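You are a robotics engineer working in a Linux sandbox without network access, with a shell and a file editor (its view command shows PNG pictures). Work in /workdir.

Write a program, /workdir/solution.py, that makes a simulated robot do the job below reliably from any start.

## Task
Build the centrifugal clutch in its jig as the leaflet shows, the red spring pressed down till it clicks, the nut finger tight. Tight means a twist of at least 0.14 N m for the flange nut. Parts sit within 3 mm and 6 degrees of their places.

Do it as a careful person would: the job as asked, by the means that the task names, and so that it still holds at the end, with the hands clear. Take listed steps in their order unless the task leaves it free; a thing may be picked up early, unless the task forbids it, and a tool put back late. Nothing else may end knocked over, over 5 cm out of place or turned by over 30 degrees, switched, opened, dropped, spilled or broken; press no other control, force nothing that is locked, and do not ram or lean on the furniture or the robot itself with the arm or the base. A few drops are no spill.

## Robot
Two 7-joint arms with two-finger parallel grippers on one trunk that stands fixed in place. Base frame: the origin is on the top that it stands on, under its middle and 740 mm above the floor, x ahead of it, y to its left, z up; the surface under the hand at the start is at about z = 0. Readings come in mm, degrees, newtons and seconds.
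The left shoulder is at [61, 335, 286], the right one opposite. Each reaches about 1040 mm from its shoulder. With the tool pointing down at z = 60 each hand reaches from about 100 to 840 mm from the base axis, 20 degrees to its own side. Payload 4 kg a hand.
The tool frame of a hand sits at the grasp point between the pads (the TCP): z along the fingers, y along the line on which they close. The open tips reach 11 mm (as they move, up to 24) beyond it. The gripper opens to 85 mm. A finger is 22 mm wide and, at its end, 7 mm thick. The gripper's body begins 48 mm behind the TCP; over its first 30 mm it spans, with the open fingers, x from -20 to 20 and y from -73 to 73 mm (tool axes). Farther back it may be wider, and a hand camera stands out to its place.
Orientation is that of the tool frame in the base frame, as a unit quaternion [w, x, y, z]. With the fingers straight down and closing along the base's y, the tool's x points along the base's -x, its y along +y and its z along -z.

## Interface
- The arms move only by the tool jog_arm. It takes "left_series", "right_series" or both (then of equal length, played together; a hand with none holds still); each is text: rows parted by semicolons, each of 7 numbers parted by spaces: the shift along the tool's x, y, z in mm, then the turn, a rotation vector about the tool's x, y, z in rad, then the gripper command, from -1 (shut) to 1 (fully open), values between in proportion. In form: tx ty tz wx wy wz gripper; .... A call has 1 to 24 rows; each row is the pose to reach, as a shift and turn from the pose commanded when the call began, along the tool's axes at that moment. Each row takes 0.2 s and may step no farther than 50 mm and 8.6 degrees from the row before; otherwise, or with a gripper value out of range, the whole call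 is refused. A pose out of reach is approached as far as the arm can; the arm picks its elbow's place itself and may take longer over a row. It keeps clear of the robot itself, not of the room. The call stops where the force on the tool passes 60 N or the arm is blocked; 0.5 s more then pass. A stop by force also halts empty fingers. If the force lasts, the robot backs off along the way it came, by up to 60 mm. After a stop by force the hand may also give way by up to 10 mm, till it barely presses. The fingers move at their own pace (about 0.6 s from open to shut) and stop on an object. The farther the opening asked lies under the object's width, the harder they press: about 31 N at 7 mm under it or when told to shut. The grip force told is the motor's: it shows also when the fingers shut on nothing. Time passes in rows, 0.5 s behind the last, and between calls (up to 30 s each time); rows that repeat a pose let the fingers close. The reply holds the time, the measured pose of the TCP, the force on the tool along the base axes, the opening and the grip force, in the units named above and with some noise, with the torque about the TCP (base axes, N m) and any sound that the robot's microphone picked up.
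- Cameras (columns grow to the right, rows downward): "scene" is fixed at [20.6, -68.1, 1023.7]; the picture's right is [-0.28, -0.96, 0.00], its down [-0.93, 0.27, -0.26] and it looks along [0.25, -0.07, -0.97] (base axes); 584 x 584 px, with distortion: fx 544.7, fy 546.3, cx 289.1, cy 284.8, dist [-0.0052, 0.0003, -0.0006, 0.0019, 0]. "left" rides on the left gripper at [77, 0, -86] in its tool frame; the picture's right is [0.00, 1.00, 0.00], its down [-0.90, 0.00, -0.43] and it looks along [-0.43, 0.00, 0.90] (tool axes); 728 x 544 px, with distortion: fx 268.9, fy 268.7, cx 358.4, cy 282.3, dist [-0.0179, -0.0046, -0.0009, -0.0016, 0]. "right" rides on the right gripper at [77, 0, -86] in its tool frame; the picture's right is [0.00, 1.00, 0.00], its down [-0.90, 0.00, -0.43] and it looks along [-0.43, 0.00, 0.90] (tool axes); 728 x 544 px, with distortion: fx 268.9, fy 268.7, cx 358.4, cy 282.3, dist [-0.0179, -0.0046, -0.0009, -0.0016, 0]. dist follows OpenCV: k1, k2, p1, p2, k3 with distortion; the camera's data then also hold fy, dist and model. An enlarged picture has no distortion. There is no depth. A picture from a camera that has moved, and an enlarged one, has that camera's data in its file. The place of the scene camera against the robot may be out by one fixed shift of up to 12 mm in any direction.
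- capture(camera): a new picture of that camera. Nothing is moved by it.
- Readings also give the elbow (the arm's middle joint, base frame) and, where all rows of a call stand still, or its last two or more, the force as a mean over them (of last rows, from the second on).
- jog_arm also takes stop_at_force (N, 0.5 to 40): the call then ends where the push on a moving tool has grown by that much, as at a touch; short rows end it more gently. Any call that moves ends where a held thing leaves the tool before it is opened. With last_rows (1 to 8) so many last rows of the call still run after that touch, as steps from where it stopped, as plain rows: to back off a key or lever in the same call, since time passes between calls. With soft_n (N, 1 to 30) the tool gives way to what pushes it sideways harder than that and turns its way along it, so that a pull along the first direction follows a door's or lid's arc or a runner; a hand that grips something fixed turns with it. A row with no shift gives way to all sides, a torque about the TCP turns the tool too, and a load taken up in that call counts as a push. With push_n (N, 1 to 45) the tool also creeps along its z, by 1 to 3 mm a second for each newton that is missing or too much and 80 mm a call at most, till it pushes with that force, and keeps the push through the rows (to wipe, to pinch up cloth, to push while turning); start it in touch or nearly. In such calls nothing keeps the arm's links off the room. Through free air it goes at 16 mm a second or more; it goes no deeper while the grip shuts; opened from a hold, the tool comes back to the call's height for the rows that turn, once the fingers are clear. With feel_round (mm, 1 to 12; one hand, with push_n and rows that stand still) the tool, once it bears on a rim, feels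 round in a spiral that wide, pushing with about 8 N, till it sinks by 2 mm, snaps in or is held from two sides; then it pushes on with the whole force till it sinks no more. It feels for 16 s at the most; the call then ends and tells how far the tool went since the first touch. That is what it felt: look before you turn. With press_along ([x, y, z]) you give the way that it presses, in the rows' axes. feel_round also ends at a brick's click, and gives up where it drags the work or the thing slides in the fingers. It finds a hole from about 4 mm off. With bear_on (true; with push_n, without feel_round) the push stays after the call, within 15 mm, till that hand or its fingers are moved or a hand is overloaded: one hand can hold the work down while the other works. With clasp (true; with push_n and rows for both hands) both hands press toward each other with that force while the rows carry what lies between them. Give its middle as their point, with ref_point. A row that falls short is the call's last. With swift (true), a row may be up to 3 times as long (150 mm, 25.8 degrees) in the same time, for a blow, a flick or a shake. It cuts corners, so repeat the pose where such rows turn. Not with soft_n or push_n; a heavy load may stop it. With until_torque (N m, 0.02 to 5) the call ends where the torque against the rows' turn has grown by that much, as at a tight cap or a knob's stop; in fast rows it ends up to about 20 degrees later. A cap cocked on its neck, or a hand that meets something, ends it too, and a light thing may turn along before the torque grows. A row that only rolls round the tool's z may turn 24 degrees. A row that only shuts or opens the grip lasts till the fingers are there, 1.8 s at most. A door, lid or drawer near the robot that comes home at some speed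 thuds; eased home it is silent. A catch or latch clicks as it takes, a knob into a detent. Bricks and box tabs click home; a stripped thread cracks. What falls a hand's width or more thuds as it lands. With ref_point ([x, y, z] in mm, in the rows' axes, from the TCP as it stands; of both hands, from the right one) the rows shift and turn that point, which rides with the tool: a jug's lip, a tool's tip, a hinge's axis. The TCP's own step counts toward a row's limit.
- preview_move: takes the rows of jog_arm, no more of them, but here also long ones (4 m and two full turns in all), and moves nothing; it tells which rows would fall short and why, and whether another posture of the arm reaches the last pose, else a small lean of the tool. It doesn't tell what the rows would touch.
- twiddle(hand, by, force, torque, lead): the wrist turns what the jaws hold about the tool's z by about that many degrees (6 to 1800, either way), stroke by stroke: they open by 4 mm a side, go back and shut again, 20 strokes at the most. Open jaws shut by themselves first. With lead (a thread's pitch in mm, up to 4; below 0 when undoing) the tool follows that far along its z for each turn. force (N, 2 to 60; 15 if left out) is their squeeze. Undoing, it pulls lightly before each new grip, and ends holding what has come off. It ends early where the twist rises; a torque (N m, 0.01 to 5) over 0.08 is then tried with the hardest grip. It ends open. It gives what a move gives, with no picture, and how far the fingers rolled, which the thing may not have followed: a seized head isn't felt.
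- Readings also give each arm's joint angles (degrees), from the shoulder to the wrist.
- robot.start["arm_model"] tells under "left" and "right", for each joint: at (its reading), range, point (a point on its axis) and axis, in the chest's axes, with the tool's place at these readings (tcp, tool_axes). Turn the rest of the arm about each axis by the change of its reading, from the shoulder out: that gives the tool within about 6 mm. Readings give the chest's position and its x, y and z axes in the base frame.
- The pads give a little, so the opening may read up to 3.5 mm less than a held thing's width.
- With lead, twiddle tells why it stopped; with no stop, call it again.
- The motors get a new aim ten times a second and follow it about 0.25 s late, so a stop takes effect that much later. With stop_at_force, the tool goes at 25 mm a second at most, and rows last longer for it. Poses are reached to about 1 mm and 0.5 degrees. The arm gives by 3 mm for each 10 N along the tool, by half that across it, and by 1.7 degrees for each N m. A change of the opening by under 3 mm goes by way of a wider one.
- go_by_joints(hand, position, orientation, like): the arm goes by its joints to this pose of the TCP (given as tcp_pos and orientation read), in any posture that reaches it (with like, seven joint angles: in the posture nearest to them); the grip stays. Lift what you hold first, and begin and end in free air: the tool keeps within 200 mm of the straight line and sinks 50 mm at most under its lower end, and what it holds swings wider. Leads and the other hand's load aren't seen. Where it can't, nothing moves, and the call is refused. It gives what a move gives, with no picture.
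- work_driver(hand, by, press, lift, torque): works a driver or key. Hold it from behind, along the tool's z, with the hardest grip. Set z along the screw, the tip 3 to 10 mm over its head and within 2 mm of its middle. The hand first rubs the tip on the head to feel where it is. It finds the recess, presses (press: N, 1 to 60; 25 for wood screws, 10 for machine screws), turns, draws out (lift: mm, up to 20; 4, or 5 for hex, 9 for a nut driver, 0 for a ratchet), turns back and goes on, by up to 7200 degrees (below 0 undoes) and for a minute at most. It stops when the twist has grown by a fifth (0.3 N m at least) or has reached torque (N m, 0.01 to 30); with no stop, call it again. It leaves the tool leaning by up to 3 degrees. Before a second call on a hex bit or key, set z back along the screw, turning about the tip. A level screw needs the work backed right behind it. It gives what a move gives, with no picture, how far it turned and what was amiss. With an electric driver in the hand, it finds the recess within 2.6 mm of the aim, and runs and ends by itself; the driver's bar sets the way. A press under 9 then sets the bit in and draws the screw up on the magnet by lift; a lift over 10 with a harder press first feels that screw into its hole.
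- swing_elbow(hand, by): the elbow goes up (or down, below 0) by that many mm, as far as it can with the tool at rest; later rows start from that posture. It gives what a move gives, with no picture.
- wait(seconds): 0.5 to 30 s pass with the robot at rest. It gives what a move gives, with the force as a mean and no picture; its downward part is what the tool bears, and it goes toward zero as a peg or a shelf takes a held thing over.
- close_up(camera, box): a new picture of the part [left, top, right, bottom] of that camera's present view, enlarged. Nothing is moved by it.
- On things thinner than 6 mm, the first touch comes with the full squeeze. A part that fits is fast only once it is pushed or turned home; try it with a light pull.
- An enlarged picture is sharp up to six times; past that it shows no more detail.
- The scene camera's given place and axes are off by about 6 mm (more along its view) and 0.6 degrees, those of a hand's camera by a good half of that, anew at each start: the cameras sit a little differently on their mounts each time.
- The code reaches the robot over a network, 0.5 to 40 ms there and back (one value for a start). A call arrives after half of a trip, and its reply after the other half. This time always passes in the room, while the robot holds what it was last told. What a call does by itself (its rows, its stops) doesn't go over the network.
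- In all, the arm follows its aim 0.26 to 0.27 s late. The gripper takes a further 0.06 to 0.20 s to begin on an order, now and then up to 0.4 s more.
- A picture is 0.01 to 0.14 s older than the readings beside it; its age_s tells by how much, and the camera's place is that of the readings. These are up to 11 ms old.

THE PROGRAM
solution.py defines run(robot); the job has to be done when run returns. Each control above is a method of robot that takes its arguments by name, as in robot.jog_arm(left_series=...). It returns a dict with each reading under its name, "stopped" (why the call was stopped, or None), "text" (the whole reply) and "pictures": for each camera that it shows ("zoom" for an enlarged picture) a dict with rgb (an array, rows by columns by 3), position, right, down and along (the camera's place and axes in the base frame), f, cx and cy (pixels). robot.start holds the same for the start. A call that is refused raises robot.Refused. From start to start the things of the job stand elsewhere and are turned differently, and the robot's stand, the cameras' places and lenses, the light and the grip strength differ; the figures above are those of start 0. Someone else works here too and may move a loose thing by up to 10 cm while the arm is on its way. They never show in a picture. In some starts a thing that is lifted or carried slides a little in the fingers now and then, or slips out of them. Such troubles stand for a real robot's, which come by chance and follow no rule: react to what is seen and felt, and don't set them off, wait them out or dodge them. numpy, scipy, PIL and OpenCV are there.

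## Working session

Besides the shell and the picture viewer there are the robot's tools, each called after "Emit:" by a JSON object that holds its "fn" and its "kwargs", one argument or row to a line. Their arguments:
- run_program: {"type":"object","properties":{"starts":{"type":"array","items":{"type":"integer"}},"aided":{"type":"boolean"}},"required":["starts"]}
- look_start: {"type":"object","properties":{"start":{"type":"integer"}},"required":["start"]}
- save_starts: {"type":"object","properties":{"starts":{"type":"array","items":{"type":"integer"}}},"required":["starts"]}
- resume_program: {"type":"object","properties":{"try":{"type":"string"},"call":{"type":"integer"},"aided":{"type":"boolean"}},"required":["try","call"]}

Start 0 reads:
time_s: 0.0
left_tcp_pos: [429.7, 163.8, 305.6]
left_orientation: [0.0, 0.0, 1.0, 0.0]
left_contact_force: [-0.2, 0.2, 0.9]
left_wrist_torque: [-0.01, 0.0, 0.02]
left_grip_width: 85.1
left_gripper_force: 0.1
left_joint angles: [5.8, 15.6, -24.0, 90.1, 6.5, 75.7, 149.4]
left_elbow: [170.6, 322.3, 694.4]
right_tcp_pos: [380.6, -258.1, 344.3]
right_orientation: [0.0, 0.0, 1.0, 0.0]
right_contact_force: [0.5, 0.0, -0.6]
right_wrist_torque: [0.03, 0.01, -0.03]
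right_grip_width: 85.4
right_gripper_force: 0.1
right_joint angles: [122.2, -30.3, 75.5, 98.7, 29.2, 89.6, 130.9]
right_elbow: [177.5, -497.9, 651.2]
chest position: [-0.0, -0.1, 286.1]
chest axes: [[1.0, 0.0, 0.0], [0.0, 1.0, 0.0], [0.0, 0.0, 1.0]]
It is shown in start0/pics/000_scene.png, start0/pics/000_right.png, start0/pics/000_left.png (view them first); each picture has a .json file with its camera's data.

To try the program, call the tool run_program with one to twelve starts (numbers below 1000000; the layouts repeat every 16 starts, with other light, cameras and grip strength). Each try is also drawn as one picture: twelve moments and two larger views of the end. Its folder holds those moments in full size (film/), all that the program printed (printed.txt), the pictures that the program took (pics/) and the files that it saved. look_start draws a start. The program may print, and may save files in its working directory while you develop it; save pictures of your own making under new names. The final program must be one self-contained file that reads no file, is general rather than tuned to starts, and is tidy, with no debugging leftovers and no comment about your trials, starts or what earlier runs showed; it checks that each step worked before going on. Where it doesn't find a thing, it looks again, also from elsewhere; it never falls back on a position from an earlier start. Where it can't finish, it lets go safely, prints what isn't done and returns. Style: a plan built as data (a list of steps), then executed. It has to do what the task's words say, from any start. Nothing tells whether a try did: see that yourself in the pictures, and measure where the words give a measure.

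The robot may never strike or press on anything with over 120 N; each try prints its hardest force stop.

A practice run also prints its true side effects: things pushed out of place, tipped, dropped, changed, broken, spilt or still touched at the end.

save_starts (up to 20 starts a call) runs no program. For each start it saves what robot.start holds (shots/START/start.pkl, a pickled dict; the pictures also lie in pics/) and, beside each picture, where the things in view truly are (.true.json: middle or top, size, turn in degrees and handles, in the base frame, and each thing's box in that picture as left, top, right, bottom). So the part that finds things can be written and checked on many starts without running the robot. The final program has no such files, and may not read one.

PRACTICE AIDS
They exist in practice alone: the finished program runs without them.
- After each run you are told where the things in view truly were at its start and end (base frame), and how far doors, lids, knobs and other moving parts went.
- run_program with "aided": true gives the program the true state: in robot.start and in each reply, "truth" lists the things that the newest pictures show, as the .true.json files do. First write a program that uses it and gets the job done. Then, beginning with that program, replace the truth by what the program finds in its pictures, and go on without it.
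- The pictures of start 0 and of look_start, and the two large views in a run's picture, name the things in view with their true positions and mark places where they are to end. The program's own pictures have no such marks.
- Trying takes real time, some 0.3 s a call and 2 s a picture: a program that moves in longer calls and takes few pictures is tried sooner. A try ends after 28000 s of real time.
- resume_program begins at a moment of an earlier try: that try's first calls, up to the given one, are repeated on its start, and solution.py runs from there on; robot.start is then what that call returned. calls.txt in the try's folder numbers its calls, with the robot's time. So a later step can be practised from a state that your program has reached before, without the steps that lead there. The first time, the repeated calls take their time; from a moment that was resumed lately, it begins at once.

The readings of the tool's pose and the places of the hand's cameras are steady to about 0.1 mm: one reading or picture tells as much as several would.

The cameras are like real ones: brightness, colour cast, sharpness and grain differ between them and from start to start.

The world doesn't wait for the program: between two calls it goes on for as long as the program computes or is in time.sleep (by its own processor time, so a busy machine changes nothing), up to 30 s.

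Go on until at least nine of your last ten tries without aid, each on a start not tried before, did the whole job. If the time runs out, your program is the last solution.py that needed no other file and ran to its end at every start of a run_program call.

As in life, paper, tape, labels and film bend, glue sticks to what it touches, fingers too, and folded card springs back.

```bash
cd /workdir; ls -laR . | head -50; cat start0/pics/*.json; nproc; free -g; python3 -c "import numpy, scipy, cv2, PIL; print(numpy.__version__, scipy.__version__, cv2.__version__, PIL.__version__)"
```

```text
.:
total 16
drwxr-xr-x  4 agent agent 4096 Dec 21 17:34 .
drwxr-xr-x 22 root  root  4096 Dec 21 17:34 ..
drwxr-xr-x  2 agent agent 4096 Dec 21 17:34 pics
drwxr-xr-x  3 agent agent 4096 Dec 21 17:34 start0

./pics:
total 8
drwxr-xr-x 2 agent agent 4096 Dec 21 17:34 .
drwxr-xr-x 4 agent agent 4096 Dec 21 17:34 ..

./start0:
total 12
drwxr-xr-x 3 agent agent 4096 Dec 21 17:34 .
drwxr-xr-x 4 agent agent 4096 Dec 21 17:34 ..
drwxr-xr-x 2 agent agent 4096 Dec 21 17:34 pics

./start0/pics:
total 1404
drwxr-xr-x 2 agent agent   4096 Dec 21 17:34 .
drwxr-xr-x 3 agent agent   4096 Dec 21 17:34 ..
-rw-r--r-- 1 agent agent    275 Jan  1  1970 000_left.json
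-rw-r--r-- 1 agent agent 474230 Jan  1  1970 000_left.png
-rw-r--r-- 1 agent agent    272 Jan  1  1970 000_right.json
-rw-r--r-- 1 agent agent 504497 Jan  1  1970 000_right.png
-rw-r--r-- 1 agent agent    273 Jan  1  1970 000_scene.json
-rw-r--r-- 1 agent agent 431455 Jan  1  1970 000_scene.png
{"position": [352.4, 165.7, 390.5], "right": [0.0007, 1.0, -0.0001], "down": [0.9022, -0.0007, 0.4314], "along": [0.4314, -0.0004, -0.9022], "f": 268.9, "cx": 358.4, "cy": 282.3, "fy": 268.7, "dist": [-0.0179, -0.0046, -0.0009, -0.0016, 0], "model": "radial", "age_s": 0.042}{"position": [304.0, -257.9, 430.8], "right": [0.0009, 1.0, 0.0004], "down": [0.9019, -0.0009, 0.4319], "along": [0.4319, -0.0, -0.9019], "f": 268.9, "cx": 358.4, "cy": 282.3, "fy": 268.7, "dist": [-0.0179, -0.0046, -0.0009, -0.0016, 0], "model": "radial", "age_s": 0.033}{"position": [20.6, -68.1, 1023.7], "right": [-0.275, -0.9615, 0.0], "down": [-0.9287, 0.2656, -0.2588], "along": [0.2488, -0.0712, -0.9659], "f": 544.7, "cx": 289.1, "cy": 284.8, "fy": 546.3, "dist": [-0.0052, 0.0003, -0.0006, 0.0019, 0], "model": "radial", "age_s": 0.07}2
               total        used        free      shared  buff/cache   available
Mem:               3           0           3           0           0           3
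Swap:              0           0           0
2.3.5 1.16.1 4.12.0 12.3.0
```

View /workdir/start0/pics/000_scene.png

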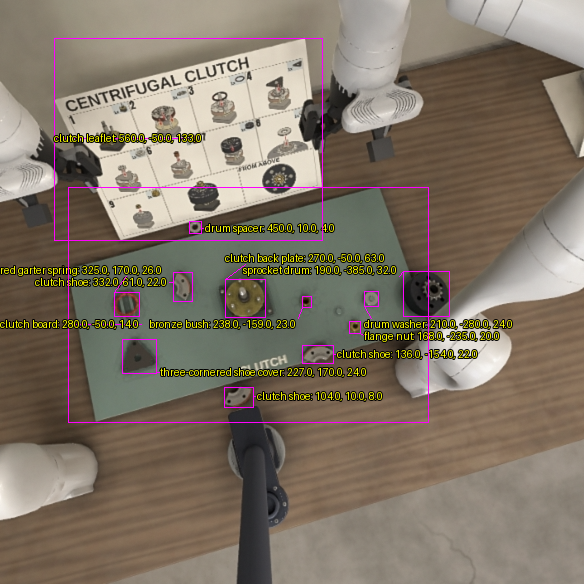

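View /workdir/start0/pics/000_right.png

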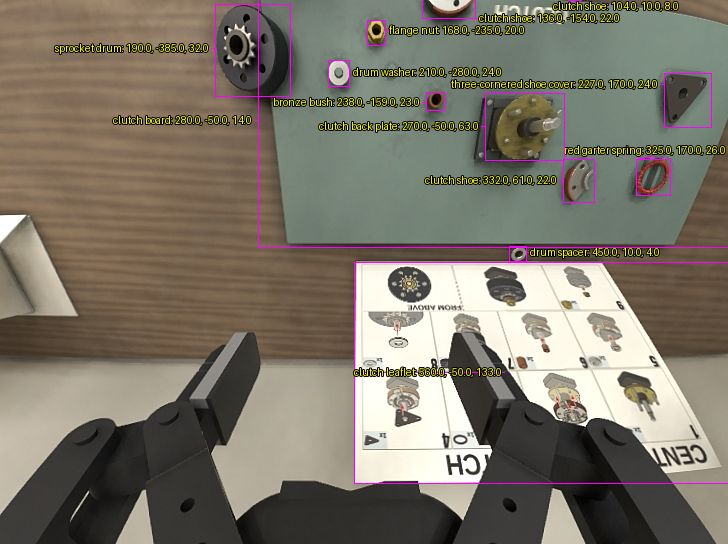

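View /workdir/start0/pics/000_left.png

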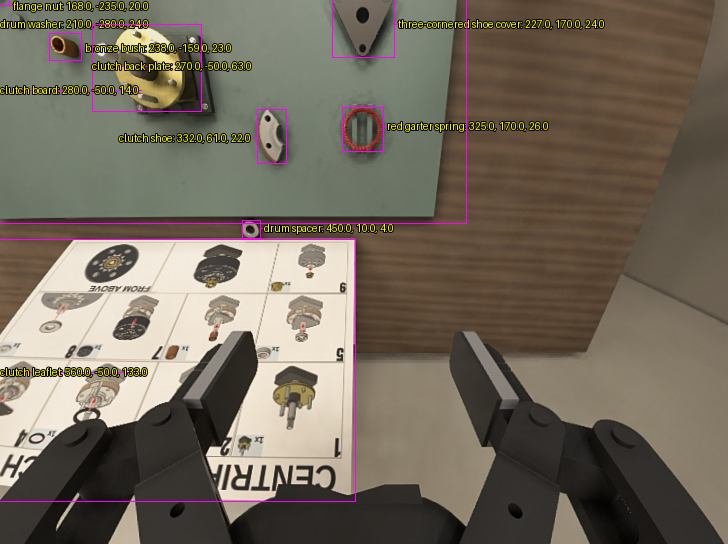

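Emit:
{"fn": "save_starts", "kwargs": {
  "starts": [0,1,2,3,4,5,6,7,8,9,10,11,12,13,14,15]
}}

```text
shots/0: start.pkl, pics/000_scene.true.json, pics/000_right.true.json, pics/000_left.true.json
shots/1: start.pkl, pics/000_scene.true.json, pics/000_right.true.json, pics/000_left.true.json
shots/2: start.pkl, pics/000_scene.true.json, pics/000_right.true.json, pics/000_left.true.json
shots/3: start.pkl, pics/000_scene.true.json, pics/000_right.true.json, pics/000_left.true.json
shots/4: start.pkl, pics/000_scene.true.json, pics/000_right.true.json, pics/000_left.true.json
shots/5: start.pkl, pics/000_scene.true.json, pics/000_right.true.json, pics/000_left.true.json
shots/6: start.pkl, pics/000_scene.true.json, pics/000_right.true.json, pics/000_left.true.json
shots/7: start.pkl, pics/000_scene.true.json, pics/000_right.true.json, pics/000_left.true.json
shots/8: start.pkl, pics/000_scene.true.json, pics/000_right.true.json, pics/000_left.true.json
shots/9: start.pkl, pics/000_scene.true.json, pics/000_right.true.json, pics/000_left.true.json
shots/10: start.pkl, pics/000_scene.true.json, pics/000_right.true.json, pics/000_left.true.json
shots/11: start.pkl, pics/000_scene.true.json, pics/000_right.true.json, pics/000_left.true.json
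shots/12: start.pkl, pics/000_scene.true.json, pics/000_right.true.json, pics/000_left.true.json
shots/13: start.pkl, pics/000_scene.true.json, pics/000_right.true.json, pics/000_left.true.json
shots/14: start.pkl, pics/000_scene.true.json, pics/000_right.true.json, pics/000_left.true.json
shots/15: start.pkl, pics/000_scene.true.json, pics/000_right.true.json, pics/000_left.true.json
```

```bash
cd /workdir; cat > solution.py <<'E'
import numpy as np
def run(robot):
    s=robot.start
    print({k:(v if k not in('pictures',) else list(v)) for k,v in s.items()})
    print([m for m in dir(robot) if not m.startswith('_')])
    for box in ([50,30,330,250],[55,80,155,180],[130,75,230,175],[190,60,290,160],[230,50,330,150],[90,150,190,250],[160,130,260,230],[225,110,325,210],[200,255,290,345]):
        r=robot.close_up(camera='scene',box=box)
        print({k:(v if k!='rgb' else v.shape) for k,v in r['pictures']['zoom'].items()})
    print(r)
E
```

```text
(no output)
```

Emit:
{"fn": "run_program", "kwargs": {
  "starts": [0],
  "aided": true
}}

```text
start 0: the program ran to its end; ended at 0 s after 9 calls; force stops 0; side effects: none; picture: runs/002_start0/film.png
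truly, at the start (base frame, mm): clutch shoe middle [104.0, 10.0, 8.0], turned 152.0 degrees; clutch shoe middle [136.0, -154.0, 22.0], turned -45.0 degrees; clutch shoe middle [332.0, 61.0, 22.0], turned -126.0 degrees; three-cornered shoe cover middle [227.0, 170.0, 24.0], turned -90.0 degrees; drum spacer middle [450.0, 10.0, 4.0], turned -53.0 degrees; bronze bush middle [238.0, -159.0, 23.0], turned -20.0 degrees; sprocket drum middle [190.0, -385.0, 32.0], turned -136.0 degrees; drum washer middle [210.0, -280.0, 24.0], turned -90.0 degrees; red garter spring middle [325.0, 170.0, 26.0], turned -90.0 degrees; flange nut middle [168.0, -235.0, 20.0], turned 97.0 degrees; clutch leaflet middle [560.0, -50.0, 133.0], turned -90.0 degrees; clutch back plate middle [270.0, -50.0, 63.0], turned -90.0 degrees; clutch board middle [280.0, -50.0, 14.0], turned -90.0 degrees
truly, at the end (base frame, mm): clutch shoe middle [104.0, 10.0, 8.0], turned 152.0 degrees; clutch shoe middle [136.0, -154.0, 22.0], turned -45.0 degrees; clutch shoe middle [332.0, 61.0, 22.0], turned -126.0 degrees; three-cornered shoe cover middle [227.0, 170.0, 24.0], turned -90.0 degrees; drum spacer middle [450.0, 10.0, 4.0], turned -53.0 degrees; bronze bush middle [238.0, -159.0, 23.0], turned -20.0 degrees; sprocket drum middle [190.0, -385.0, 32.0], turned -136.0 degrees; drum washer middle [210.0, -280.0, 24.0], turned -90.0 degrees; red garter spring middle [325.0, 170.0, 26.0], turned -90.0 degrees; flange nut middle [168.0, -235.0, 20.0], turned 97.0 degrees; clutch leaflet middle [560.0, -50.0, 133.0], turned -90.0 degrees; clutch back plate middle [270.0, -50.0, 63.0], turned -90.0 degrees; clutch board middle [280.0, -50.0, 14.0], turned -90.0 degrees
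 23.0, 8.0], 'yaw': -53.0, 'tilt': 180, 'foot_top_z': [0.0, 8.0]}, {'name': 'bronze bush', 'centre': [238.0, -159.0, 23.0], 'size': [17.0, 17.0, 18.0], 'yaw': -20.0, 'tilt': 0, 'foot_top_z': [14.0, 32.0]}, {'name': 'sprocket drum', 'centre': [190.0, -385.0, 32.0], 'size': [82.0, 82.0, 44.0], 'yaw': -136.0, 'tilt': 16, 'foot_top_z': [-5.0, 70.0]}, {'name': 'drum washer', 'centre': [210.0, -280.0, 24.0], 'size': [26.0, 26.0, 2.0], 'yaw': -90.0, 'tilt': 0, 'foot_top_z': [23.0, 26.0]}, {'name': 'red garter spring', 'centre': [325.0, 170.0, 26.0], 'size': [47.0, 47.0, 5.0], 'yaw': -90.0, 'tilt': 0, 'foot_top_z': [23.0, 28.0]}, {'name': 'flange nut', 'centre': [168.0, -235.0, 20.0], 'size': [22.0, 22.0, 12.0], 'yaw': 97.0, 'tilt': 0, 'foot_top_z': [14.0, 26.0]}, {'name': 'clutch leaflet', 'centre': [560.0, -50.0, 133.0], 'size': [420.0, 193.0, 265.0], 'yaw': -90.0, 'tilt': 0, 'foot_top_z': [0.0, 265.0]}, {'name': 'clutch back plate', 'centre': [270.0, -50.0, 63.0], 'size': [71.0, 71.0, 97.0], 'yaw': -90.0, 'tilt': 0, 'foot_top_z': [14.0, 111.0]}, {'name': 'clutch board', 'centre': [280.0, -50.0, 14.0], 'size': [640.0, 300.0, 28.0], 'yaw': -90.0, 'tilt': 0, 'foot_top_z': [0.0, 28.0]}], 'pictures': {'zoom': {'position': array([  20.6,  -68.1, 1023.7]), 'right': array([-0.275 , -0.9615,  0.    ]), 'down': array([-0.9287,  0.2656, -0.2588]), 'along': array([ 0.2488, -0.0712, -0.9659]), 'f': 3528.5, 'cx': 578.0, 'cy': 193.5, 'age_s': 0.07, 'rgb': array([[[101, 112, 100],
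        [102, 112, 100],
        [103, 113, 101],
        ...,
        [104, 114, 101],
        [105, 115, 102],
        [104, 115, 101]],

       [[102, 113, 101],
        [103, 114, 102],
        [102, 113, 101],
        ...,
        [104, 115, 102],
        [106, 117, 103],
        [104, 115, 101]],

       [[100, 111,  99],
        [102, 113, 101],
        [103, 115, 102],
        ...,
        [106, 117, 104],
        [104, 115, 102],
        [105, 117, 103]],

       ...,

       [[101, 113, 100],
        [102, 114, 101],
        [102, 115, 102],
        ...,
        [ 97, 106,  93],
        [ 98, 106,  94],
        [ 98, 106,  95]],

       [[102, 113, 100],
        [103, 114, 101],
        [103, 114, 101],
        ...,
        [ 96, 104,  92],
        [ 97, 106,  94],
        [ 98, 106,  94]],

       [[104, 114, 102],
        [103, 114, 102],
        [102, 114, 101],
        ...,
        [ 96, 104,  93],
        [ 97, 105,  93],
        [ 98, 105,  94]]], shape=(584, 584, 3), dtype=uint8)}}}
```

```bash
cd /workdir; ls -R runs | head -40; head -c 5000 runs/002_start0/printed.txt; echo; cat shots/0/pics/000_scene.true.json
```

```text
runs:
002_start0

runs/002_start0:
calls.txt
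film
film.png
pics
printed.txt
solution.py

runs/002_start0/film:
00_0s.png
01_0s.png
02_0s.png
03_0s.png
04_0s.png
05_0s.png
06_0s.png
07_0s.png
08_0s.png
09_0s.png
10_0s.png
11_0s.png

runs/002_start0/pics:
000_left.json
000_left.png
000_right.json
000_right.png
000_scene.json
000_scene.png
001_zoom.json
001_zoom.png
002_zoom.json
002_zoom.png
003_zoom.json
003_zoom.png
004_zoom.json
004_zoom.png
{'stopped': None, 'text': 'time_s: 0.0\nleft_tcp_pos: [429.7, 163.8, 305.6]\nleft_orientation: [0.0, 0.0, 1.0, 0.0]\nleft_contact_force: [-0.2, 0.2, 0.9]\nleft_wrist_torque: [-0.01, 0.0, 0.02]\nleft_grip_width: 85.1\nleft_gripper_force: 0.1\nleft_joint angles: [5.8, 15.6, -24.0, 90.1, 6.5, 75.7, 149.4]\nleft_elbow: [170.6, 322.3, 694.4]\nright_tcp_pos: [380.6, -258.1, 344.3]\nright_orientation: [0.0, 0.0, 1.0, 0.0]\nright_contact_force: [0.5, 0.0, -0.6]\nright_wrist_torque: [0.03, 0.01, -0.03]\nright_grip_width: 85.4\nright_gripper_force: 0.1\nright_joint angles: [122.2, -30.3, 75.5, 98.7, 29.2, 89.6, 130.9]\nright_elbow: [177.5, -497.9, 651.2]\nchest position: [-0.0, -0.1, 286.1]\nchest axes: [[1.0, 0.0, 0.0], [0.0, 1.0, 0.0], [0.0, 0.0, 1.0]]', 'time_s': 0.0, 'left_tcp_pos': [429.7, 163.8, 305.6], 'left_orientation': [0.0, 0.0, 1.0, 0.0], 'left_contact_force': [-0.2, 0.2, 0.9], 'left_wrist_torque': [-0.01, 0.0, 0.02], 'left_grip_width': 85.1, 'left_gripper_force': 0.1, 'left_joint angles': [5.8, 15.6, -24.0, 90.1, 6.5, 75.7, 149.4], 'left_elbow': [170.6, 322.3, 694.4], 'right_tcp_pos': [380.6, -258.1, 344.3], 'right_orientation': [0.0, 0.0, 1.0, 0.0], 'right_contact_force': [0.5, 0.0, -0.6], 'right_wrist_torque': [0.03, 0.01, -0.03], 'right_grip_width': 85.4, 'right_gripper_force': 0.1, 'right_joint angles': [122.2, -30.3, 75.5, 98.7, 29.2, 89.6, 130.9], 'right_elbow': [177.5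, -497.9, 651.2], 'chest position': [-0.0, -0.1, 286.1], 'chest axes': [[1.0, 0.0, 0.0], [0.0, 1.0, 0.0], [0.0, 0.0, 1.0]], 'truth': [{'name': 'clutch shoe', 'centre': [104.0, 10.0, 8.0], 'size': [39.0, 45.0, 16.0], 'yaw': 152.0, 'tilt': 0, 'foot_top_z': [0.0, 16.0]}, {'name': 'clutch shoe', 'centre': [136.0, -154.0, 22.0], 'size': [39.0, 45.0, 16.0], 'yaw': -45.0, 'tilt': 0, 'foot_top_z': [14.0, 30.0]}, {'name': 'clutch shoe', 'centre': [332.0, 61.0, 22.0], 'size': [39.0, 45.0, 16.0], 'yaw': -126.0, 'tilt': 0, 'foot_top_z': [14.0, 30.0]}, {'name': 'three-cornered shoe cover', 'centre': [227.0, 170.0, 24.0], 'size': [62.0, 54.0, 2.0], 'yaw': -90.0, 'tilt': 0, 'foot_top_z': [23.0, 26.0]}, {'name': 'drum spacer', 'centre': [450.0, 10.0, 4.0], 'size': [24.0, 23.0, 8.0], 'yaw': -53.0, 'tilt': 180, 'foot_top_z': [0.0, 8.0]}, {'name': 'bronze bush', 'centre': [238.0, -159.0, 23.0], 'size': [17.0, 17.0, 18.0], 'yaw': -20.0, 'tilt': 0, 'foot_top_z': [14.0, 32.0]}, {'name': 'sprocket drum', 'centre': [190.0, -385.0, 32.0], 'size': [82.0, 82.0, 44.0], 'yaw': -136.0, 'tilt': 16, 'foot_top_z': [-5.0, 70.0]}, {'name': 'drum washer', 'centre': [210.0, -280.0, 24.0], 'size': [26.0, 26.0, 2.0], 'yaw': -90.0, 'tilt': 0, 'foot_top_z': [23.0, 26.0]}, {'name': 'red garter spring', 'centre': [325.0, 170.0, 26.0], 'size': [47.0, 47.0, 5.0], 'yaw': -90.0, 'tilt': 0, 'foot_top_z': [23.0, 28.0]}, {'name': 'flange nut', 'centre': [168.0, -235.0, 20.0], 'size': [22.0, 22.0, 12.0], 'yaw': 97.0, 'tilt': 0, 'foot_top_z': [14.0, 26.0]}, {'name': 'clutch leaflet', 'centre': [560.0, -50.0, 133.0], 'size': [420.0, 193.0, 265.0], 'yaw': -90.0, 'tilt': 0, 'foot_top_z': [0.0, 265.0]}, {'name': 'clutch back plate', 'centre': [270.0, -50.0, 63.0], 'size': [71.0, 71.0, 97.0], 'yaw': -90.0, 'tilt': 0, 'foot_top_z':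 [14.0, 111.0]}, {'name': 'clutch board', 'centre': [280.0, -50.0, 14.0], 'size': [640.0, 300.0, 28.0], 'yaw': -90.0, 'tilt': 0, 'foot_top_z': [0.0, 28.0]}], 'pictures': ['scene', 'right', 'left'], 'arm_model': {'left': {'at': [5.77, 15.56, -23.98, 90.07, 6.46, 75.72, 149.43], 'range': [[-175.0, 175.0], [-126.0, 126.0], [-175.0, 175.0], [2.0, 145.0], [-175.0, 175.0], [-117.0, 117.0], [-175.0, 175.0]], 'point': [[60.0, 330.0, -128.3], [60.5, 335.3, 0.0], [117.3, 336.0, 202.7], [170.4, 324.8, 406.1], [341.3, 216.5, 355.4], [429.6, 164.1, 329.3], [429.5, 164.0, 161.9]], 'axis': [[0.0, 0.0, -1.0], [0.1006, 0.9949, 0.0], [0.2669, -0.027, 0.9633], [0.4815, 0.8696, -0.109], [0.8345, -0.4929, -0.2463], [0.5086, 0.861, 0.0], [0.0003, -0.0001, -1.0]], 'slides': [False, False, False, False, False, False, False], 'tcp': [429.6, 164.0, 19.8], 'tool_axes': [[-1.0, 0.0, -0.0003], [0.0, 1.0, -0.0001], [0.0003, -0.0001, -1.0]]}, 'right': {'at': [122.21, -30.28, 75.5, 98.68, 29.24, 89.63, 130.93], 'range': [[-175.0, 175.0], [-126.0, 126.0], [-175.0, 175.0], [2.0, 145.0], [-175.0, 175.0], [-117.0, 117.0], [-175.0, 175.0]], 'point': [[60.0, -330.0, -128.3], [64.5, -327.1, 0.0], [126.5, -413.5, 181.7], [178.8, -499.6, 366.5], [311.2, -338.5, 368.5], [380.5, -258.3, 367.9], [380.5, -258.2, 200.4]], 'axis': [[0.0, 0.0, 1.0], [-0.8461, -0.533, 0.0], [-0.2687, 0.4266, -0.8636], [-0.6575, 0.574, 0.4881], [-0.6553, -0.7554, 0.0056], [-0.7554, 0.6553, -0.0004], [-0.0009, -0.0004, 1.0]], 'slides': [False, False, False, False, False, False, False], 'tcp': [380.6, -258.1, 58.4], 'tool_axes': [[-1.0, 0.0002, -0.0009], [0.0002, 1.0, 0.0004], [0.0009, 0.0004, -1.0]]}}}
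['Refused', 'start']
{'position': array([  20.6,  -68.1, 1023.7]), 'right': array([-0.275 , -0.9615,  0.    ]), 'down': array([-0.9
{"time_s": 0.0, "things": [{"name": "clutch shoe", "centre": [104.0, 10.0, 8.0], "size": [39.0, 45.0, 16.0], "yaw": 152.0, "tilt": 0, "foot_top_z": [0.0, 16.0], "box": [224, 387, 253, 407]}, {"name": "clutch shoe", "centre": [136.0, -154.0, 22.0], "size": [39.0, 45.0, 16.0], "yaw": -45.0, "tilt": 0, "foot_top_z": [14.0, 30.0], "box": [302, 345, 333, 363]}, {"name": "clutch shoe", "centre": [332.0, 61.0, 22.0], "size": [39.0, 45.0, 16.0], "yaw": -126.0, "tilt": 0, "foot_top_z": [14.0, 30.0], "box": [173, 272, 192, 301]}, {"name": "three-cornered shoe cover", "centre": [227.0, 170.0, 24.0], "size": [62.0, 54.0, 2.0], "yaw": -90.0, "tilt": 0, "foot_top_z": [23.0, 26.0], "box": [122, 339, 156, 373]}, {"name": "drum spacer", "centre": [450.0, 10.0, 4.0], "size": [24.0, 23.0, 8.0], "yaw": -53.0, "tilt": 180, "foot_top_z": [0.0, 8.0], "box": [189, 221, 201, 233]}, {"name": "bronze bush", "centre": [238.0, -159.0, 23.0], "size": [17.0, 17.0, 18.0], "yaw": -20.0, "tilt": 0, "foot_top_z": [14.0, 32.0], "box": [302, 296, 311, 307]}, {"name": "sprocket drum", "centre": [190.0, -385.0, 32.0], "size": [82.0, 82.0, 44.0], "yaw": -136.0, "tilt": 16, "foot_top_z": [-5.0, 70.0], "box": [403, 271, 449, 316]}, {"name": "drum washer", "centre": [210.0, -280.0, 24.0], "size": [26.0, 26.0, 2.0], "yaw": -90.0, "tilt": 0, "foot_top_z": [23.0, 26.0], "box": [364, 291, 378, 306]}, {"name": "red garter spring", "centre": [325.0, 170.0, 26.0], "size": [47.0, 47.0, 5.0], "yaw": -90.0, "tilt": 0, "foot_top_z": [23.0, 28.0], "box": [114, 292, 139, 316]}, {"name": "flange nut", "centre": [168.0, -235.0, 20.0], "size": [22.0, 22.0, 12.0], "yaw": 97.0, "tilt": 0, "foot_top_z":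 [14.0, 26.0], "box": [349, 321, 360, 333]}, {"name": "clutch leaflet", "centre": [560.0, -50.0, 133.0], "size": [420.0, 193.0, 265.0], "yaw": -90.0, "tilt": 0, "foot_top_z": [0.0, 265.0], "box": [54, 38, 322, 240]}, {"name": "clutch back plate", "centre": [270.0, -50.0, 63.0], "size": [71.0, 71.0, 97.0], "yaw": -90.0, "tilt": 0, "foot_top_z": [14.0, 111.0], "box": [225, 279, 265, 317]}, {"name": "clutch board", "centre": [280.0, -50.0, 14.0], "size": [640.0, 300.0, 28.0], "yaw": -90.0, "tilt": 0, "foot_top_z": [0.0, 28.0], "box": [68, 187, 428, 422]}]}
```

```bash
cd /workdir; cat > mont.py <<'E'
import sys
from PIL import Image
def mont(files,out,cols=2,size=None):
    ims=[Image.open(f).convert('RGB') if isinstance(f,str) else Image.fromarray(f) for f in files]
    if size: ims=[i.resize((size,int(size*i.height/i.width)),Image.LANCZOS) for i in ims]
    w=max(i.width for i in ims);h=max(i.height for i in ims)
    rows=(len(ims)+cols-1)//cols
    M=Image.new('RGB',(w*cols,h*rows))
    for k,i in enumerate(ims): M.paste(i,((k%cols)*w,(k//cols)*h))
    M.save(out)
if __name__=='__main__':
    mont(sys.argv[4:],sys.argv[1],int(sys.argv[2]),int(sys.argv[3]) or None)
E
python3 mont.py /tmp/a.png 3 480 runs/002_start0/pics/00[1-9]_zoom.png; python3 mont.py /tmp/b.png 4 400 shots/{0,1,2,3,4,5,6,7,8,9,10,11,12,13,14,15}/pics/000_scene.png
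```

```text
(no output)
```

View /tmp/a.png

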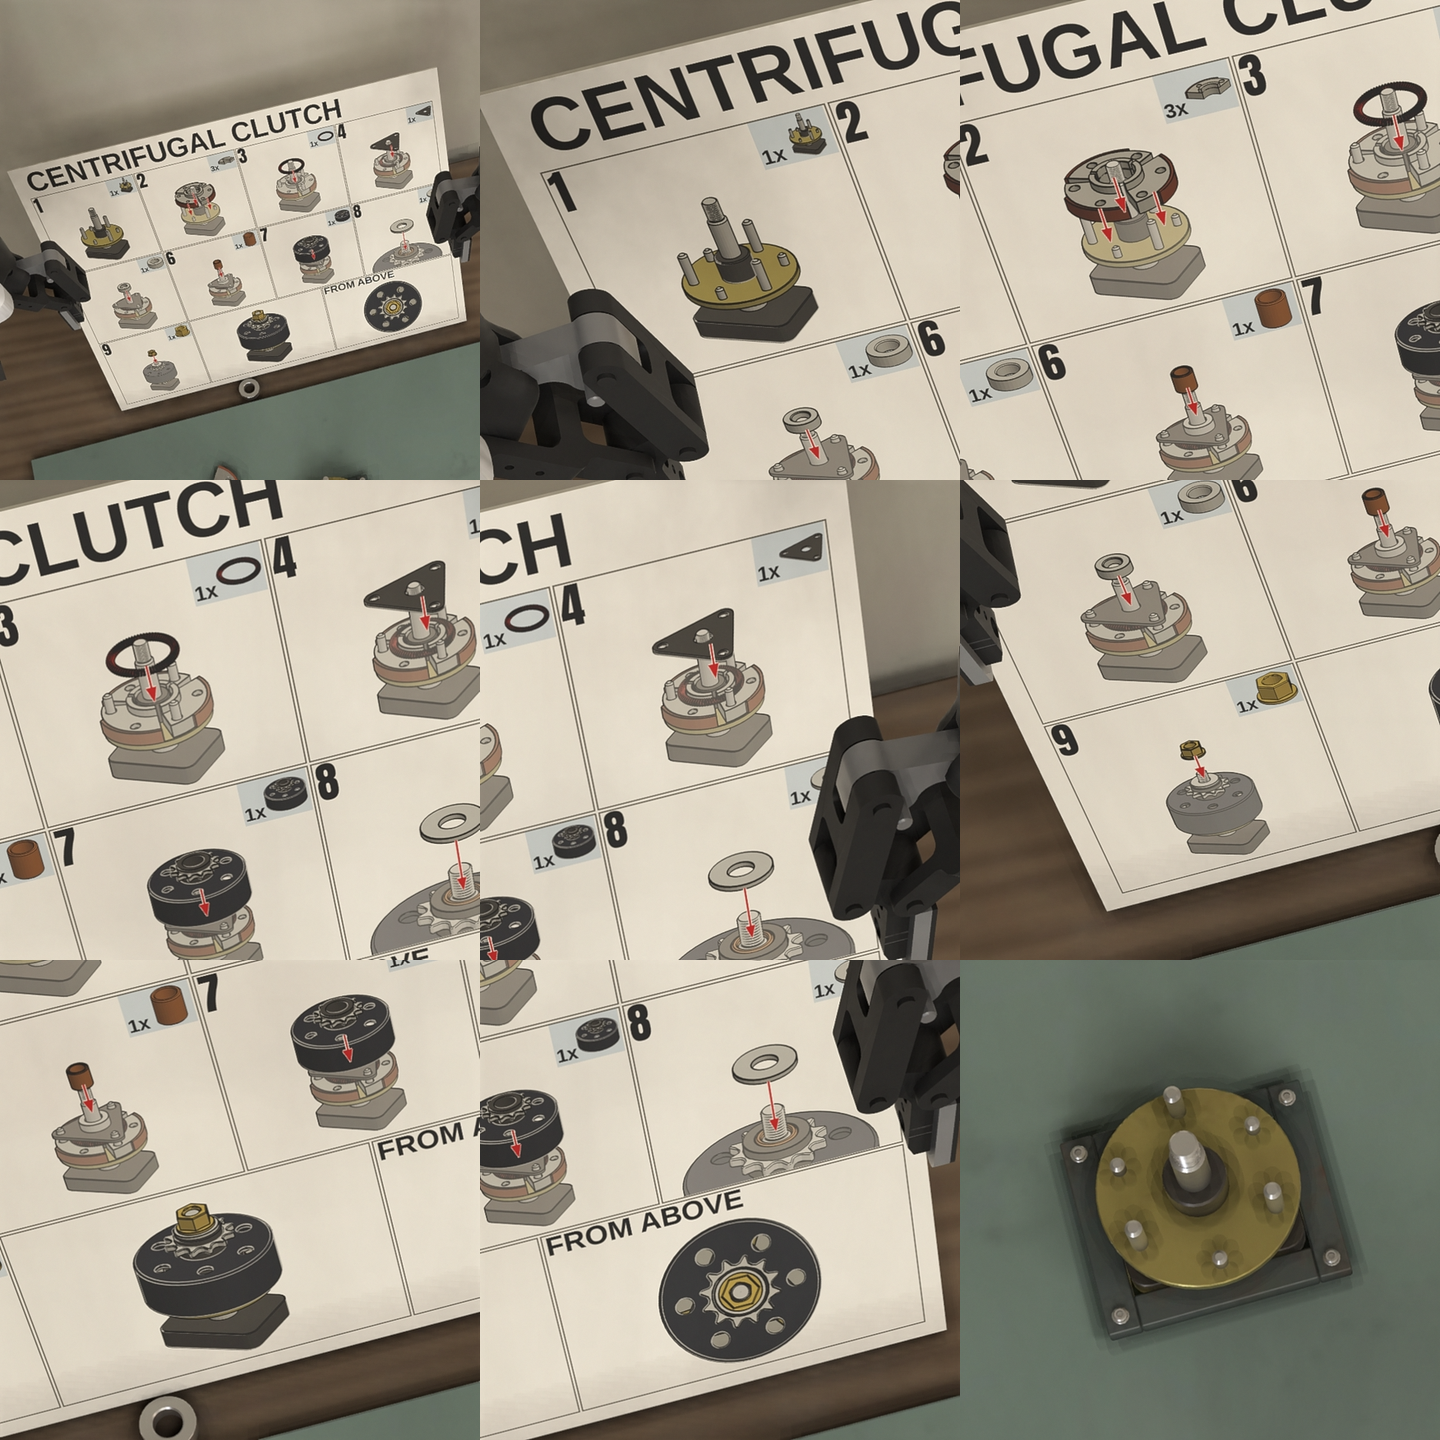

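View /tmp/b.png

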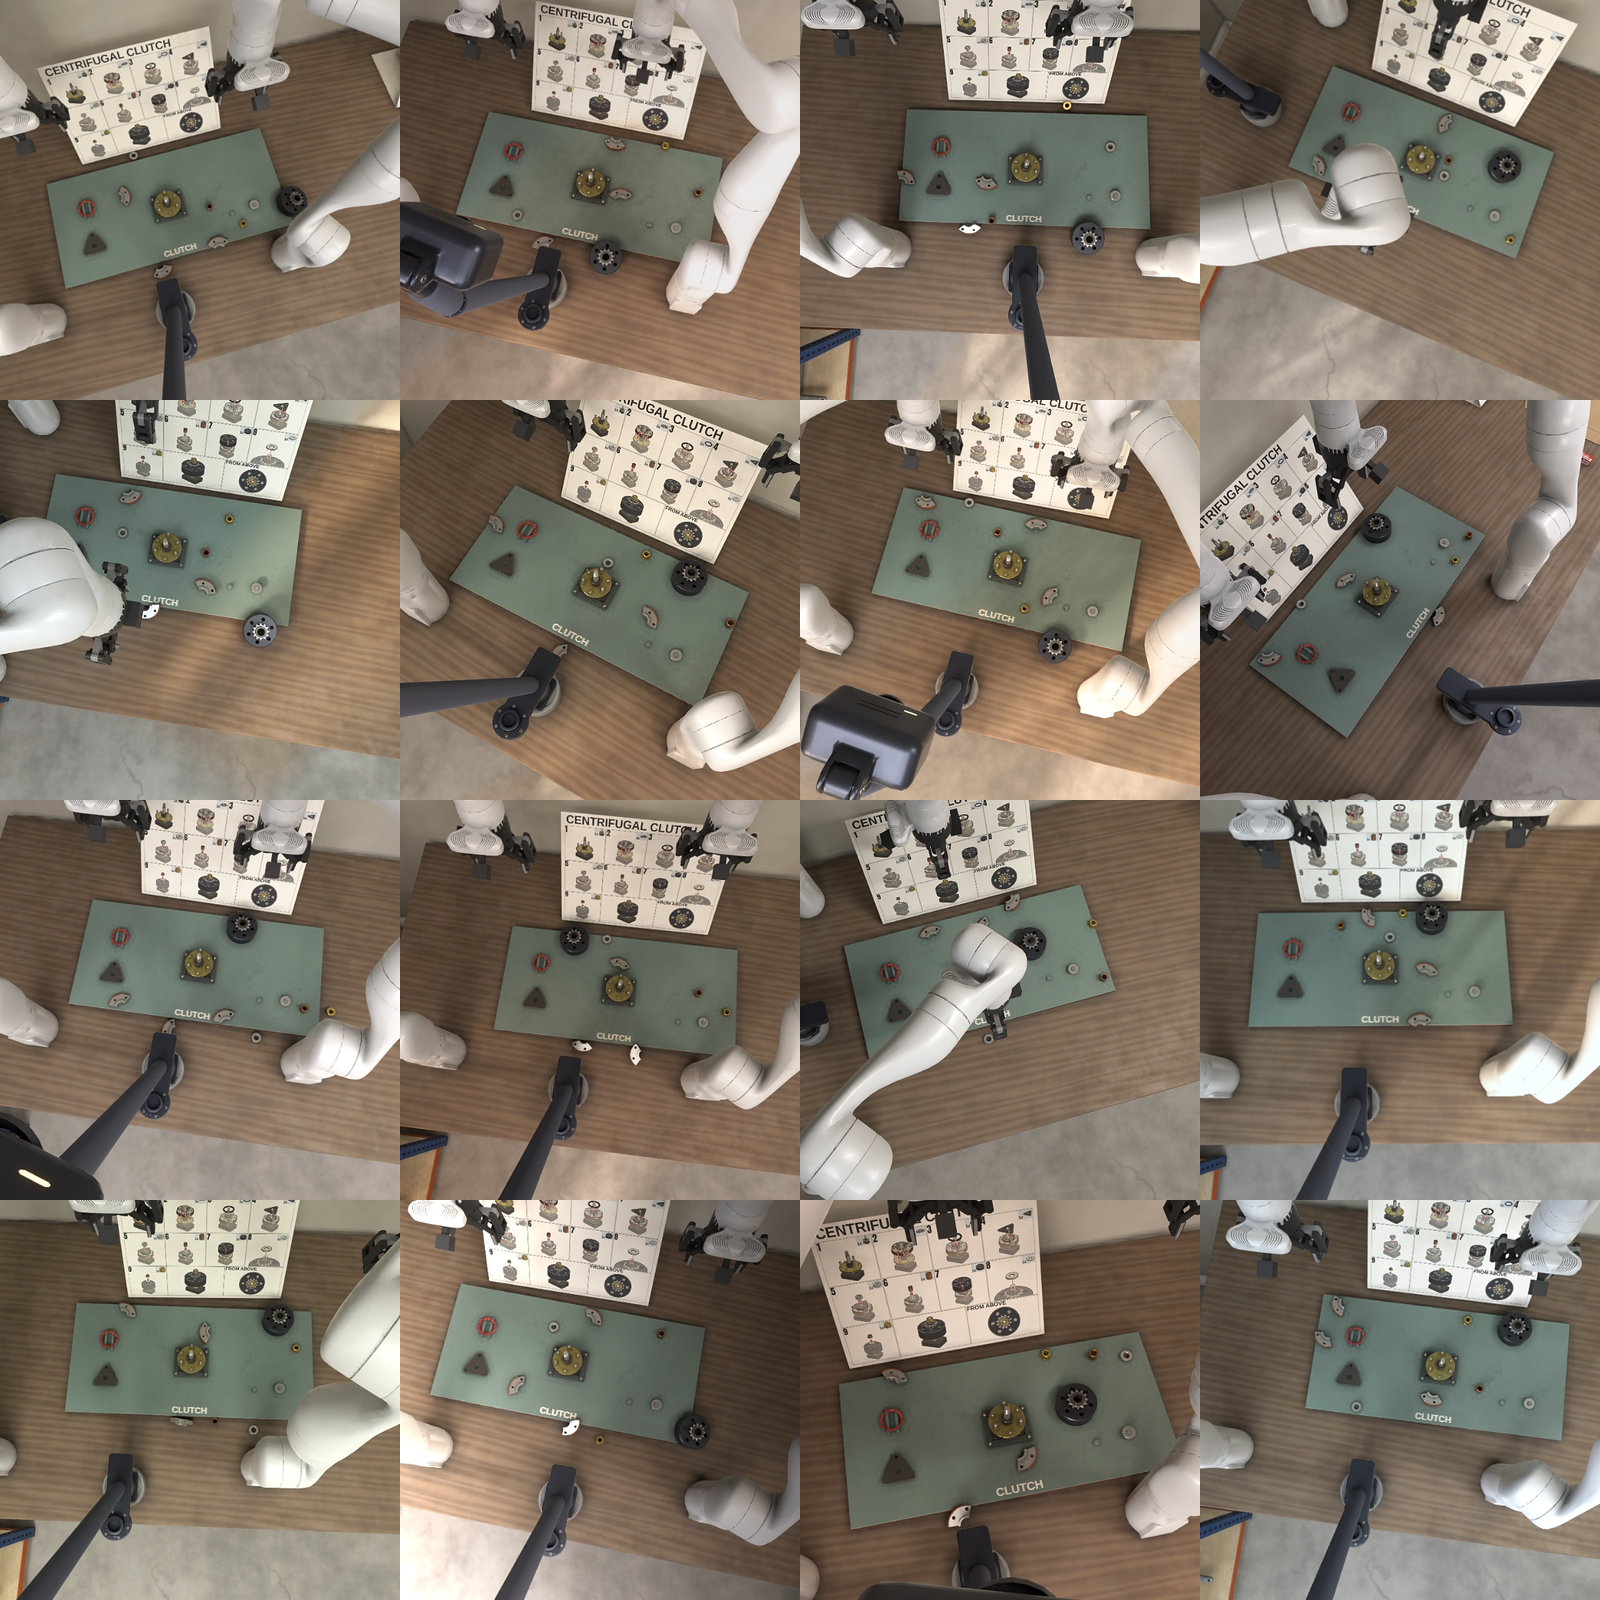

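```bash
cd /workdir; cat > tt.py <<'E'
import json,pickle,glob
import numpy as np
for s in range(16):
    T={}
    for c in('scene','left','right'):
        try: d=json.load(open(f'shots/{s}/pics/000_{c}.true.json'))
        except: continue
        for t in d['things']: T[(t['name'],tuple(t['centre']))]=t
    st=pickle.load(open(f'shots/{s}/start.pkl','rb'))
    print('==',s,'L',np.round(st['left_tcp_pos']).astype(int),st['left_orientation'],'R',np.round(st['right_tcp_pos']).astype(int),st['right_orientation'],'chest',st['chest position'])
    print('  ','; '.join(f"{t['name'].split()[-1]} {','.join(str(int(x)) for x in t['centre'])} y{int(t['yaw'])}"+(f" T{t['tilt']}" if t['tilt'] else '') for k,t in sorted(T.items())))
E
python3 tt.py
```

```text
== 0 L [430 164 306] [0.0, 0.0, 1.0, 0.0] R [ 381 -258  344] [0.0, 0.0, 1.0, 0.0] chest [-0.0, -0.1, 286.1]
   bush 238,-159,23 y-20; plate 270,-50,63 y-90; board 280,-50,14 y-90; leaflet 560,-50,133 y-90; shoe 104,10,8 y152; shoe 136,-154,22 y-45; shoe 332,61,22 y-126; spacer 450,10,4 y-53 T180; washer 210,-280,24 y-90; nut 168,-235,20 y97; spring 325,170,26 y-90; drum 190,-385,32 y-136 T16; cover 227,170,24 y-90
== 1 L [417 194 335] [0.0, 0.0, 1.0, 0.0] R [ 440 -134  325] [0.0, 0.0, 1.0, 0.0] chest [-0.1, 0.0, 285.7]
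   bush 313,-319,23 y152; plate 270,-50,63 y-90; board 280,-50,14 y-90; leaflet 560,-50,133 y-90; shoe 106,36,8 y-9; shoe 267,-128,22 y-31; shoe 404,-84,22 y135; spacer 159,114,18 y121; washer 210,-280,24 y-90; nut 427,-216,20 y31; spring 325,170,26 y-90; drum 98,-126,30 y-56 T12; cover 227,170,24 y-90
== 2 L [443 315 339] [0.001, -0.001, 1.0, 0.0] R [451 -88 321] [0.0, 0.0, 1.0, 0.0] chest [-0.0, 0.0, 285.9]
   bush 136,82,23 y139; plate 270,0,63 y-90; board 280,0,14 y-90; leaflet 560,0,133 y-90; shoe 117,136,15 y141 T32; shoe 234,100,22 y126; shoe 241,306,22 y-75; spacer 339,-220,18 y177; washer 210,-230,24 y-90; nut 454,-108,9 y-33 T154; spring 325,220,26 y-90; drum 101,-158,30 y35 T12; cover 227,220,24 y-90
== 3 L [412 205 326] [0.001, 0.0, 1.0, 0.0] R [ 430 -163  304] [0.0, 0.0, 1.0, 0.0] chest [0.1, 0.1, 286.0]
   bush 518,50,23 y-85; plate 450,20,63 y0; board 450,30,14 y0; leaflet 441,308,133 y-1; shoe 207,-91,22 y4; shoe 402,-151,8 y36; shoe 473,141,22 y131; spacer 522,10,18 y-42; washer 680,-40,24 y0; nut 739,-82,20 y40; spring 230,75,26 y0; drum 658,88,36 y36; cover 230,-23,24 y0
== 4 L [422 183 337] [0.0, 0.0, 1.0, 0.0] R [ 424 -178  352] [0.0, 0.0, 1.0, 0.0] chest [-0.1, -0.1, 285.9]
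   bush 545,28,23 y148; plate 450,20,63 y0; board 450,30,14 y0; leaflet 507,296,133 y0; shoe 333,143,22 y-102; shoe 432,-134,16 y-83 T26; shoe 556,-56,22 y28; spacer 330,49,18 y-89; washer 680,-40,24 y0; nut 590,124,20 y34; spring 230,75,26 y0; drum 700,-141,31 y-34 T14; cover 230,-23,24 y0
== 5 L [422 181 275] [0.0, 0.0, 1.0, 0.0] R [ 466 -279  349] [0.0, 0.0, 1.0, 0.0] chest [-0.1, 0.0, 285.7]
   bush 333,-307,23 y-74; plate 270,0,63 y-90; board 280,0,14 y-90; leaflet 557,-7,133 y-89; shoe 96,2,8 y38; shoe 263,-141,22 y-78; shoe 306,297,22 y-70; spacer 341,5,18 y-86; washer 210,-230,24 y-90; nut 403,-66,20 y23; spring 325,220,26 y-90; drum 392,-181,36 y102; cover 227,220,24 y-90
== 6 L [433 154 316] [0.0, 0.0, 1.0, 0.0] R [ 424 -177  330] [0.001, 0.0, 1.0, 0.001] chest [0.1, -0.1, 285.7]
   bush 407,-3,23 y176; plate 320,-50,63 y-90; board 330,-50,14 y-90; leaflet 609,-64,133 y-88; shoe 273,-169,22 y24; shoe 447,202,22 y135; shoe 453,-95,22 y-32; spacer 474,89,18 y106; washer 260,-280,24 y-90; nut 228,-114,20 y-87; spring 375,170,26 y-90; drum 151,-206,30 y-174 T12; cover 277,170,24 y-90
== 7 L [434 151 275] [0.0, 0.0, 1.0, 0.0] R [ 425 -175  304] [0.0, 0.0, 1.0, 0.0] chest [-0.0, 0.0, 285.9]
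   bush 216,-386,23 y-84; plate 320,-100,63 y-90; board 330,-100,14 y-90; leaflet 615,-97,133 y-91; shoe 163,-147,8 y155; shoe 415,-91,22 y-60; shoe 445,181,22 y96; spacer 471,27,18 y-107; washer 260,-330,24 y-90; nut 209,-301,20 y147; spring 375,120,26 y-90; drum 438,-263,36 y-155; cover 277,120,24 y-90
== 8 L [437 142 302] [0.0, 0.0, 1.0, 0.0] R [ 427 -172  272] [0.0, 0.0, 1.0, 0.0] chest [0.0, 0.0, 285.8]
   bush 196,-328,23 y-75; plate 270,-50,63 y-90; board 280,-50,14 y-90; leaflet 563,-73,133 y-91; shoe 102,4,8 y33; shoe 149,-130,22 y-14; shoe 155,139,22 y-10; spacer 110,-218,4 y-105; washer 210,-280,24 y-90; nut 202,-400,6 y-53 T180; spring 325,170,26 y-90; drum 394,-148,36 y76; cover 227,170,24 y-90
== 9 L [426 172 327] [0.0, 0.0, 1.0, 0.0] R [ 483 -249  314] [0.0, 0.0, 1.0, 0.0] chest [0.0, -0.0, 285.7]
   bush 288,-313,23 y93; plate 270,-100,63 y-90; board 280,-100,14 y-90; leaflet 565,-125,133 y-90; shoe 107,-161,16 y57 T16; shoe 113,-19,14 y129 T25; shoe 347,-95,22 y-55; spacer 417,-52,18 y14; washer 210,-330,24 y-90; nut 245,-391,20 y-135; spring 325,120,26 y-90; drum 401,37,36 y8; cover 227,120,24 y-90
== 10 L [418 192 336] [0.0, 0.0, 1.0, 0.0] R [ 439 -136  325] [0.0, 0.0, 1.0, 0.0] chest [0.1, -0.2, 285.8]
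   bush 748,-82,23 y-51; plate 450,20,63 y0; board 450,30,14 y0; leaflet 450,310,133 y0; shoe 354,153,22 y58; shoe 490,129,22 y115; shoe 582,175,22 y-93; spacer 427,-152,4 y79; washer 680,-40,24 y0; nut 767,64,20 y-45; spring 230,75,26 y0; drum 593,52,36 y-128; cover 230,-23,24 y0
== 11 L [448 102 320] [0.0, -0.001, 1.0, 0.0] R [ 468 -276  340] [0.0, 0.0, 1.0, 0.0] chest [-0.0, -0.1, 285.8]
   bush 436,51,23 y101; plate 320,-50,63 y-90; board 330,-50,14 y-90; leaflet 610,-50,133 y-90; shoe 190,-144,22 y-36; shoe 318,-165,22 y-61; shoe 460,-18,22 y81; spacer 406,-74,18 y-133; washer 260,-280,24 y-90; nut 471,-107,20 y15; spring 375,170,26 y-90; drum 454,-180,36 y82; cover 277,170,24 y-90
== 12 L [459 -25 378] [0.0, 0.0, 1.0, 0.0] R [ 400 -511  373] [0.0, 0.0, 1.0, 0.0] chest [-0.0, 0.0, 285.9]
   bush 170,-216,9 y-178; plate 320,-150,63 y-90; board 330,-150,14 y-90; leaflet 609,-175,133 y-88; shoe 163,-130,15 y83 T90; shoe 404,-183,22 y54; shoe 460,27,22 y-78; spacer 152,-316,4 y8; washer 260,-380,24 y-90; nut 371,-424,20 y125; spring 375,70,26 y-90; drum 445,-375,36 y95; cover 277,70,24 y-90
== 13 L [479 257 271] [0.0, 0.0, 1.0, 0.0] R [ 500 -215  286] [0.001, 0.0, 1.0, 0.0] chest [0.2, 0.0, 285.8]
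   bush 438,-162,23 y65; plate 320,50,63 y-90; board 330,50,14 y-90; leaflet 606,94,133 y-89; shoe 167,12,17 y-167 T26; shoe 243,163,22 y23; shoe 452,12,22 y-78; spacer 407,106,18 y-10; washer 260,-180,24 y-90; nut 152,-62,6 y175; spring 375,270,26 y-90; drum 211,-277,32 y-96 T15; cover 277,270,24 y-90
== 14 L [458 -39 378] [0.0, 0.0, 1.0, 0.0] R [ 403 -431  365] [0.001, -0.001, 1.0, -0.001] chest [-0.0, 0.2, 285.9]
   bush 389,-307,23 y-85; plate 270,-100,63 y-90; board 280,-100,14 y-90; leaflet 564,-13,133 y-90; shoe 116,20,15 y-8 T30; shoe 197,-124,22 y-176; shoe 421,103,22 y-71; spacer 375,-375,18 y180; washer 210,-330,24 y-90; nut 411,-212,20 y177; spring 325,120,26 y-90; drum 286,-243,36 y-115; cover 227,120,24 y-90
== 15 L [430 163 332] [0.0, 0.0, 1.0, 0.0] R [ 472 -270  290] [0.0, 0.0, 1.0, 0.0] chest [0.0, 0.1, 285.8]
   bush 281,-255,23 y-147; plate 320,-150,63 y-90; board 330,-150,14 y-90; leaflet 610,-150,133 y-90; shoe 241,-139,22 y127; shoe 357,151,22 y104; shoe 449,126,22 y76; spacer 198,42,18 y-157; washer 260,-380,24 y-90; nut 454,-208,20 y-112; spring 375,70,26 y-90; drum 443,-327,36 y28; cover 277,70,24 y-90
```

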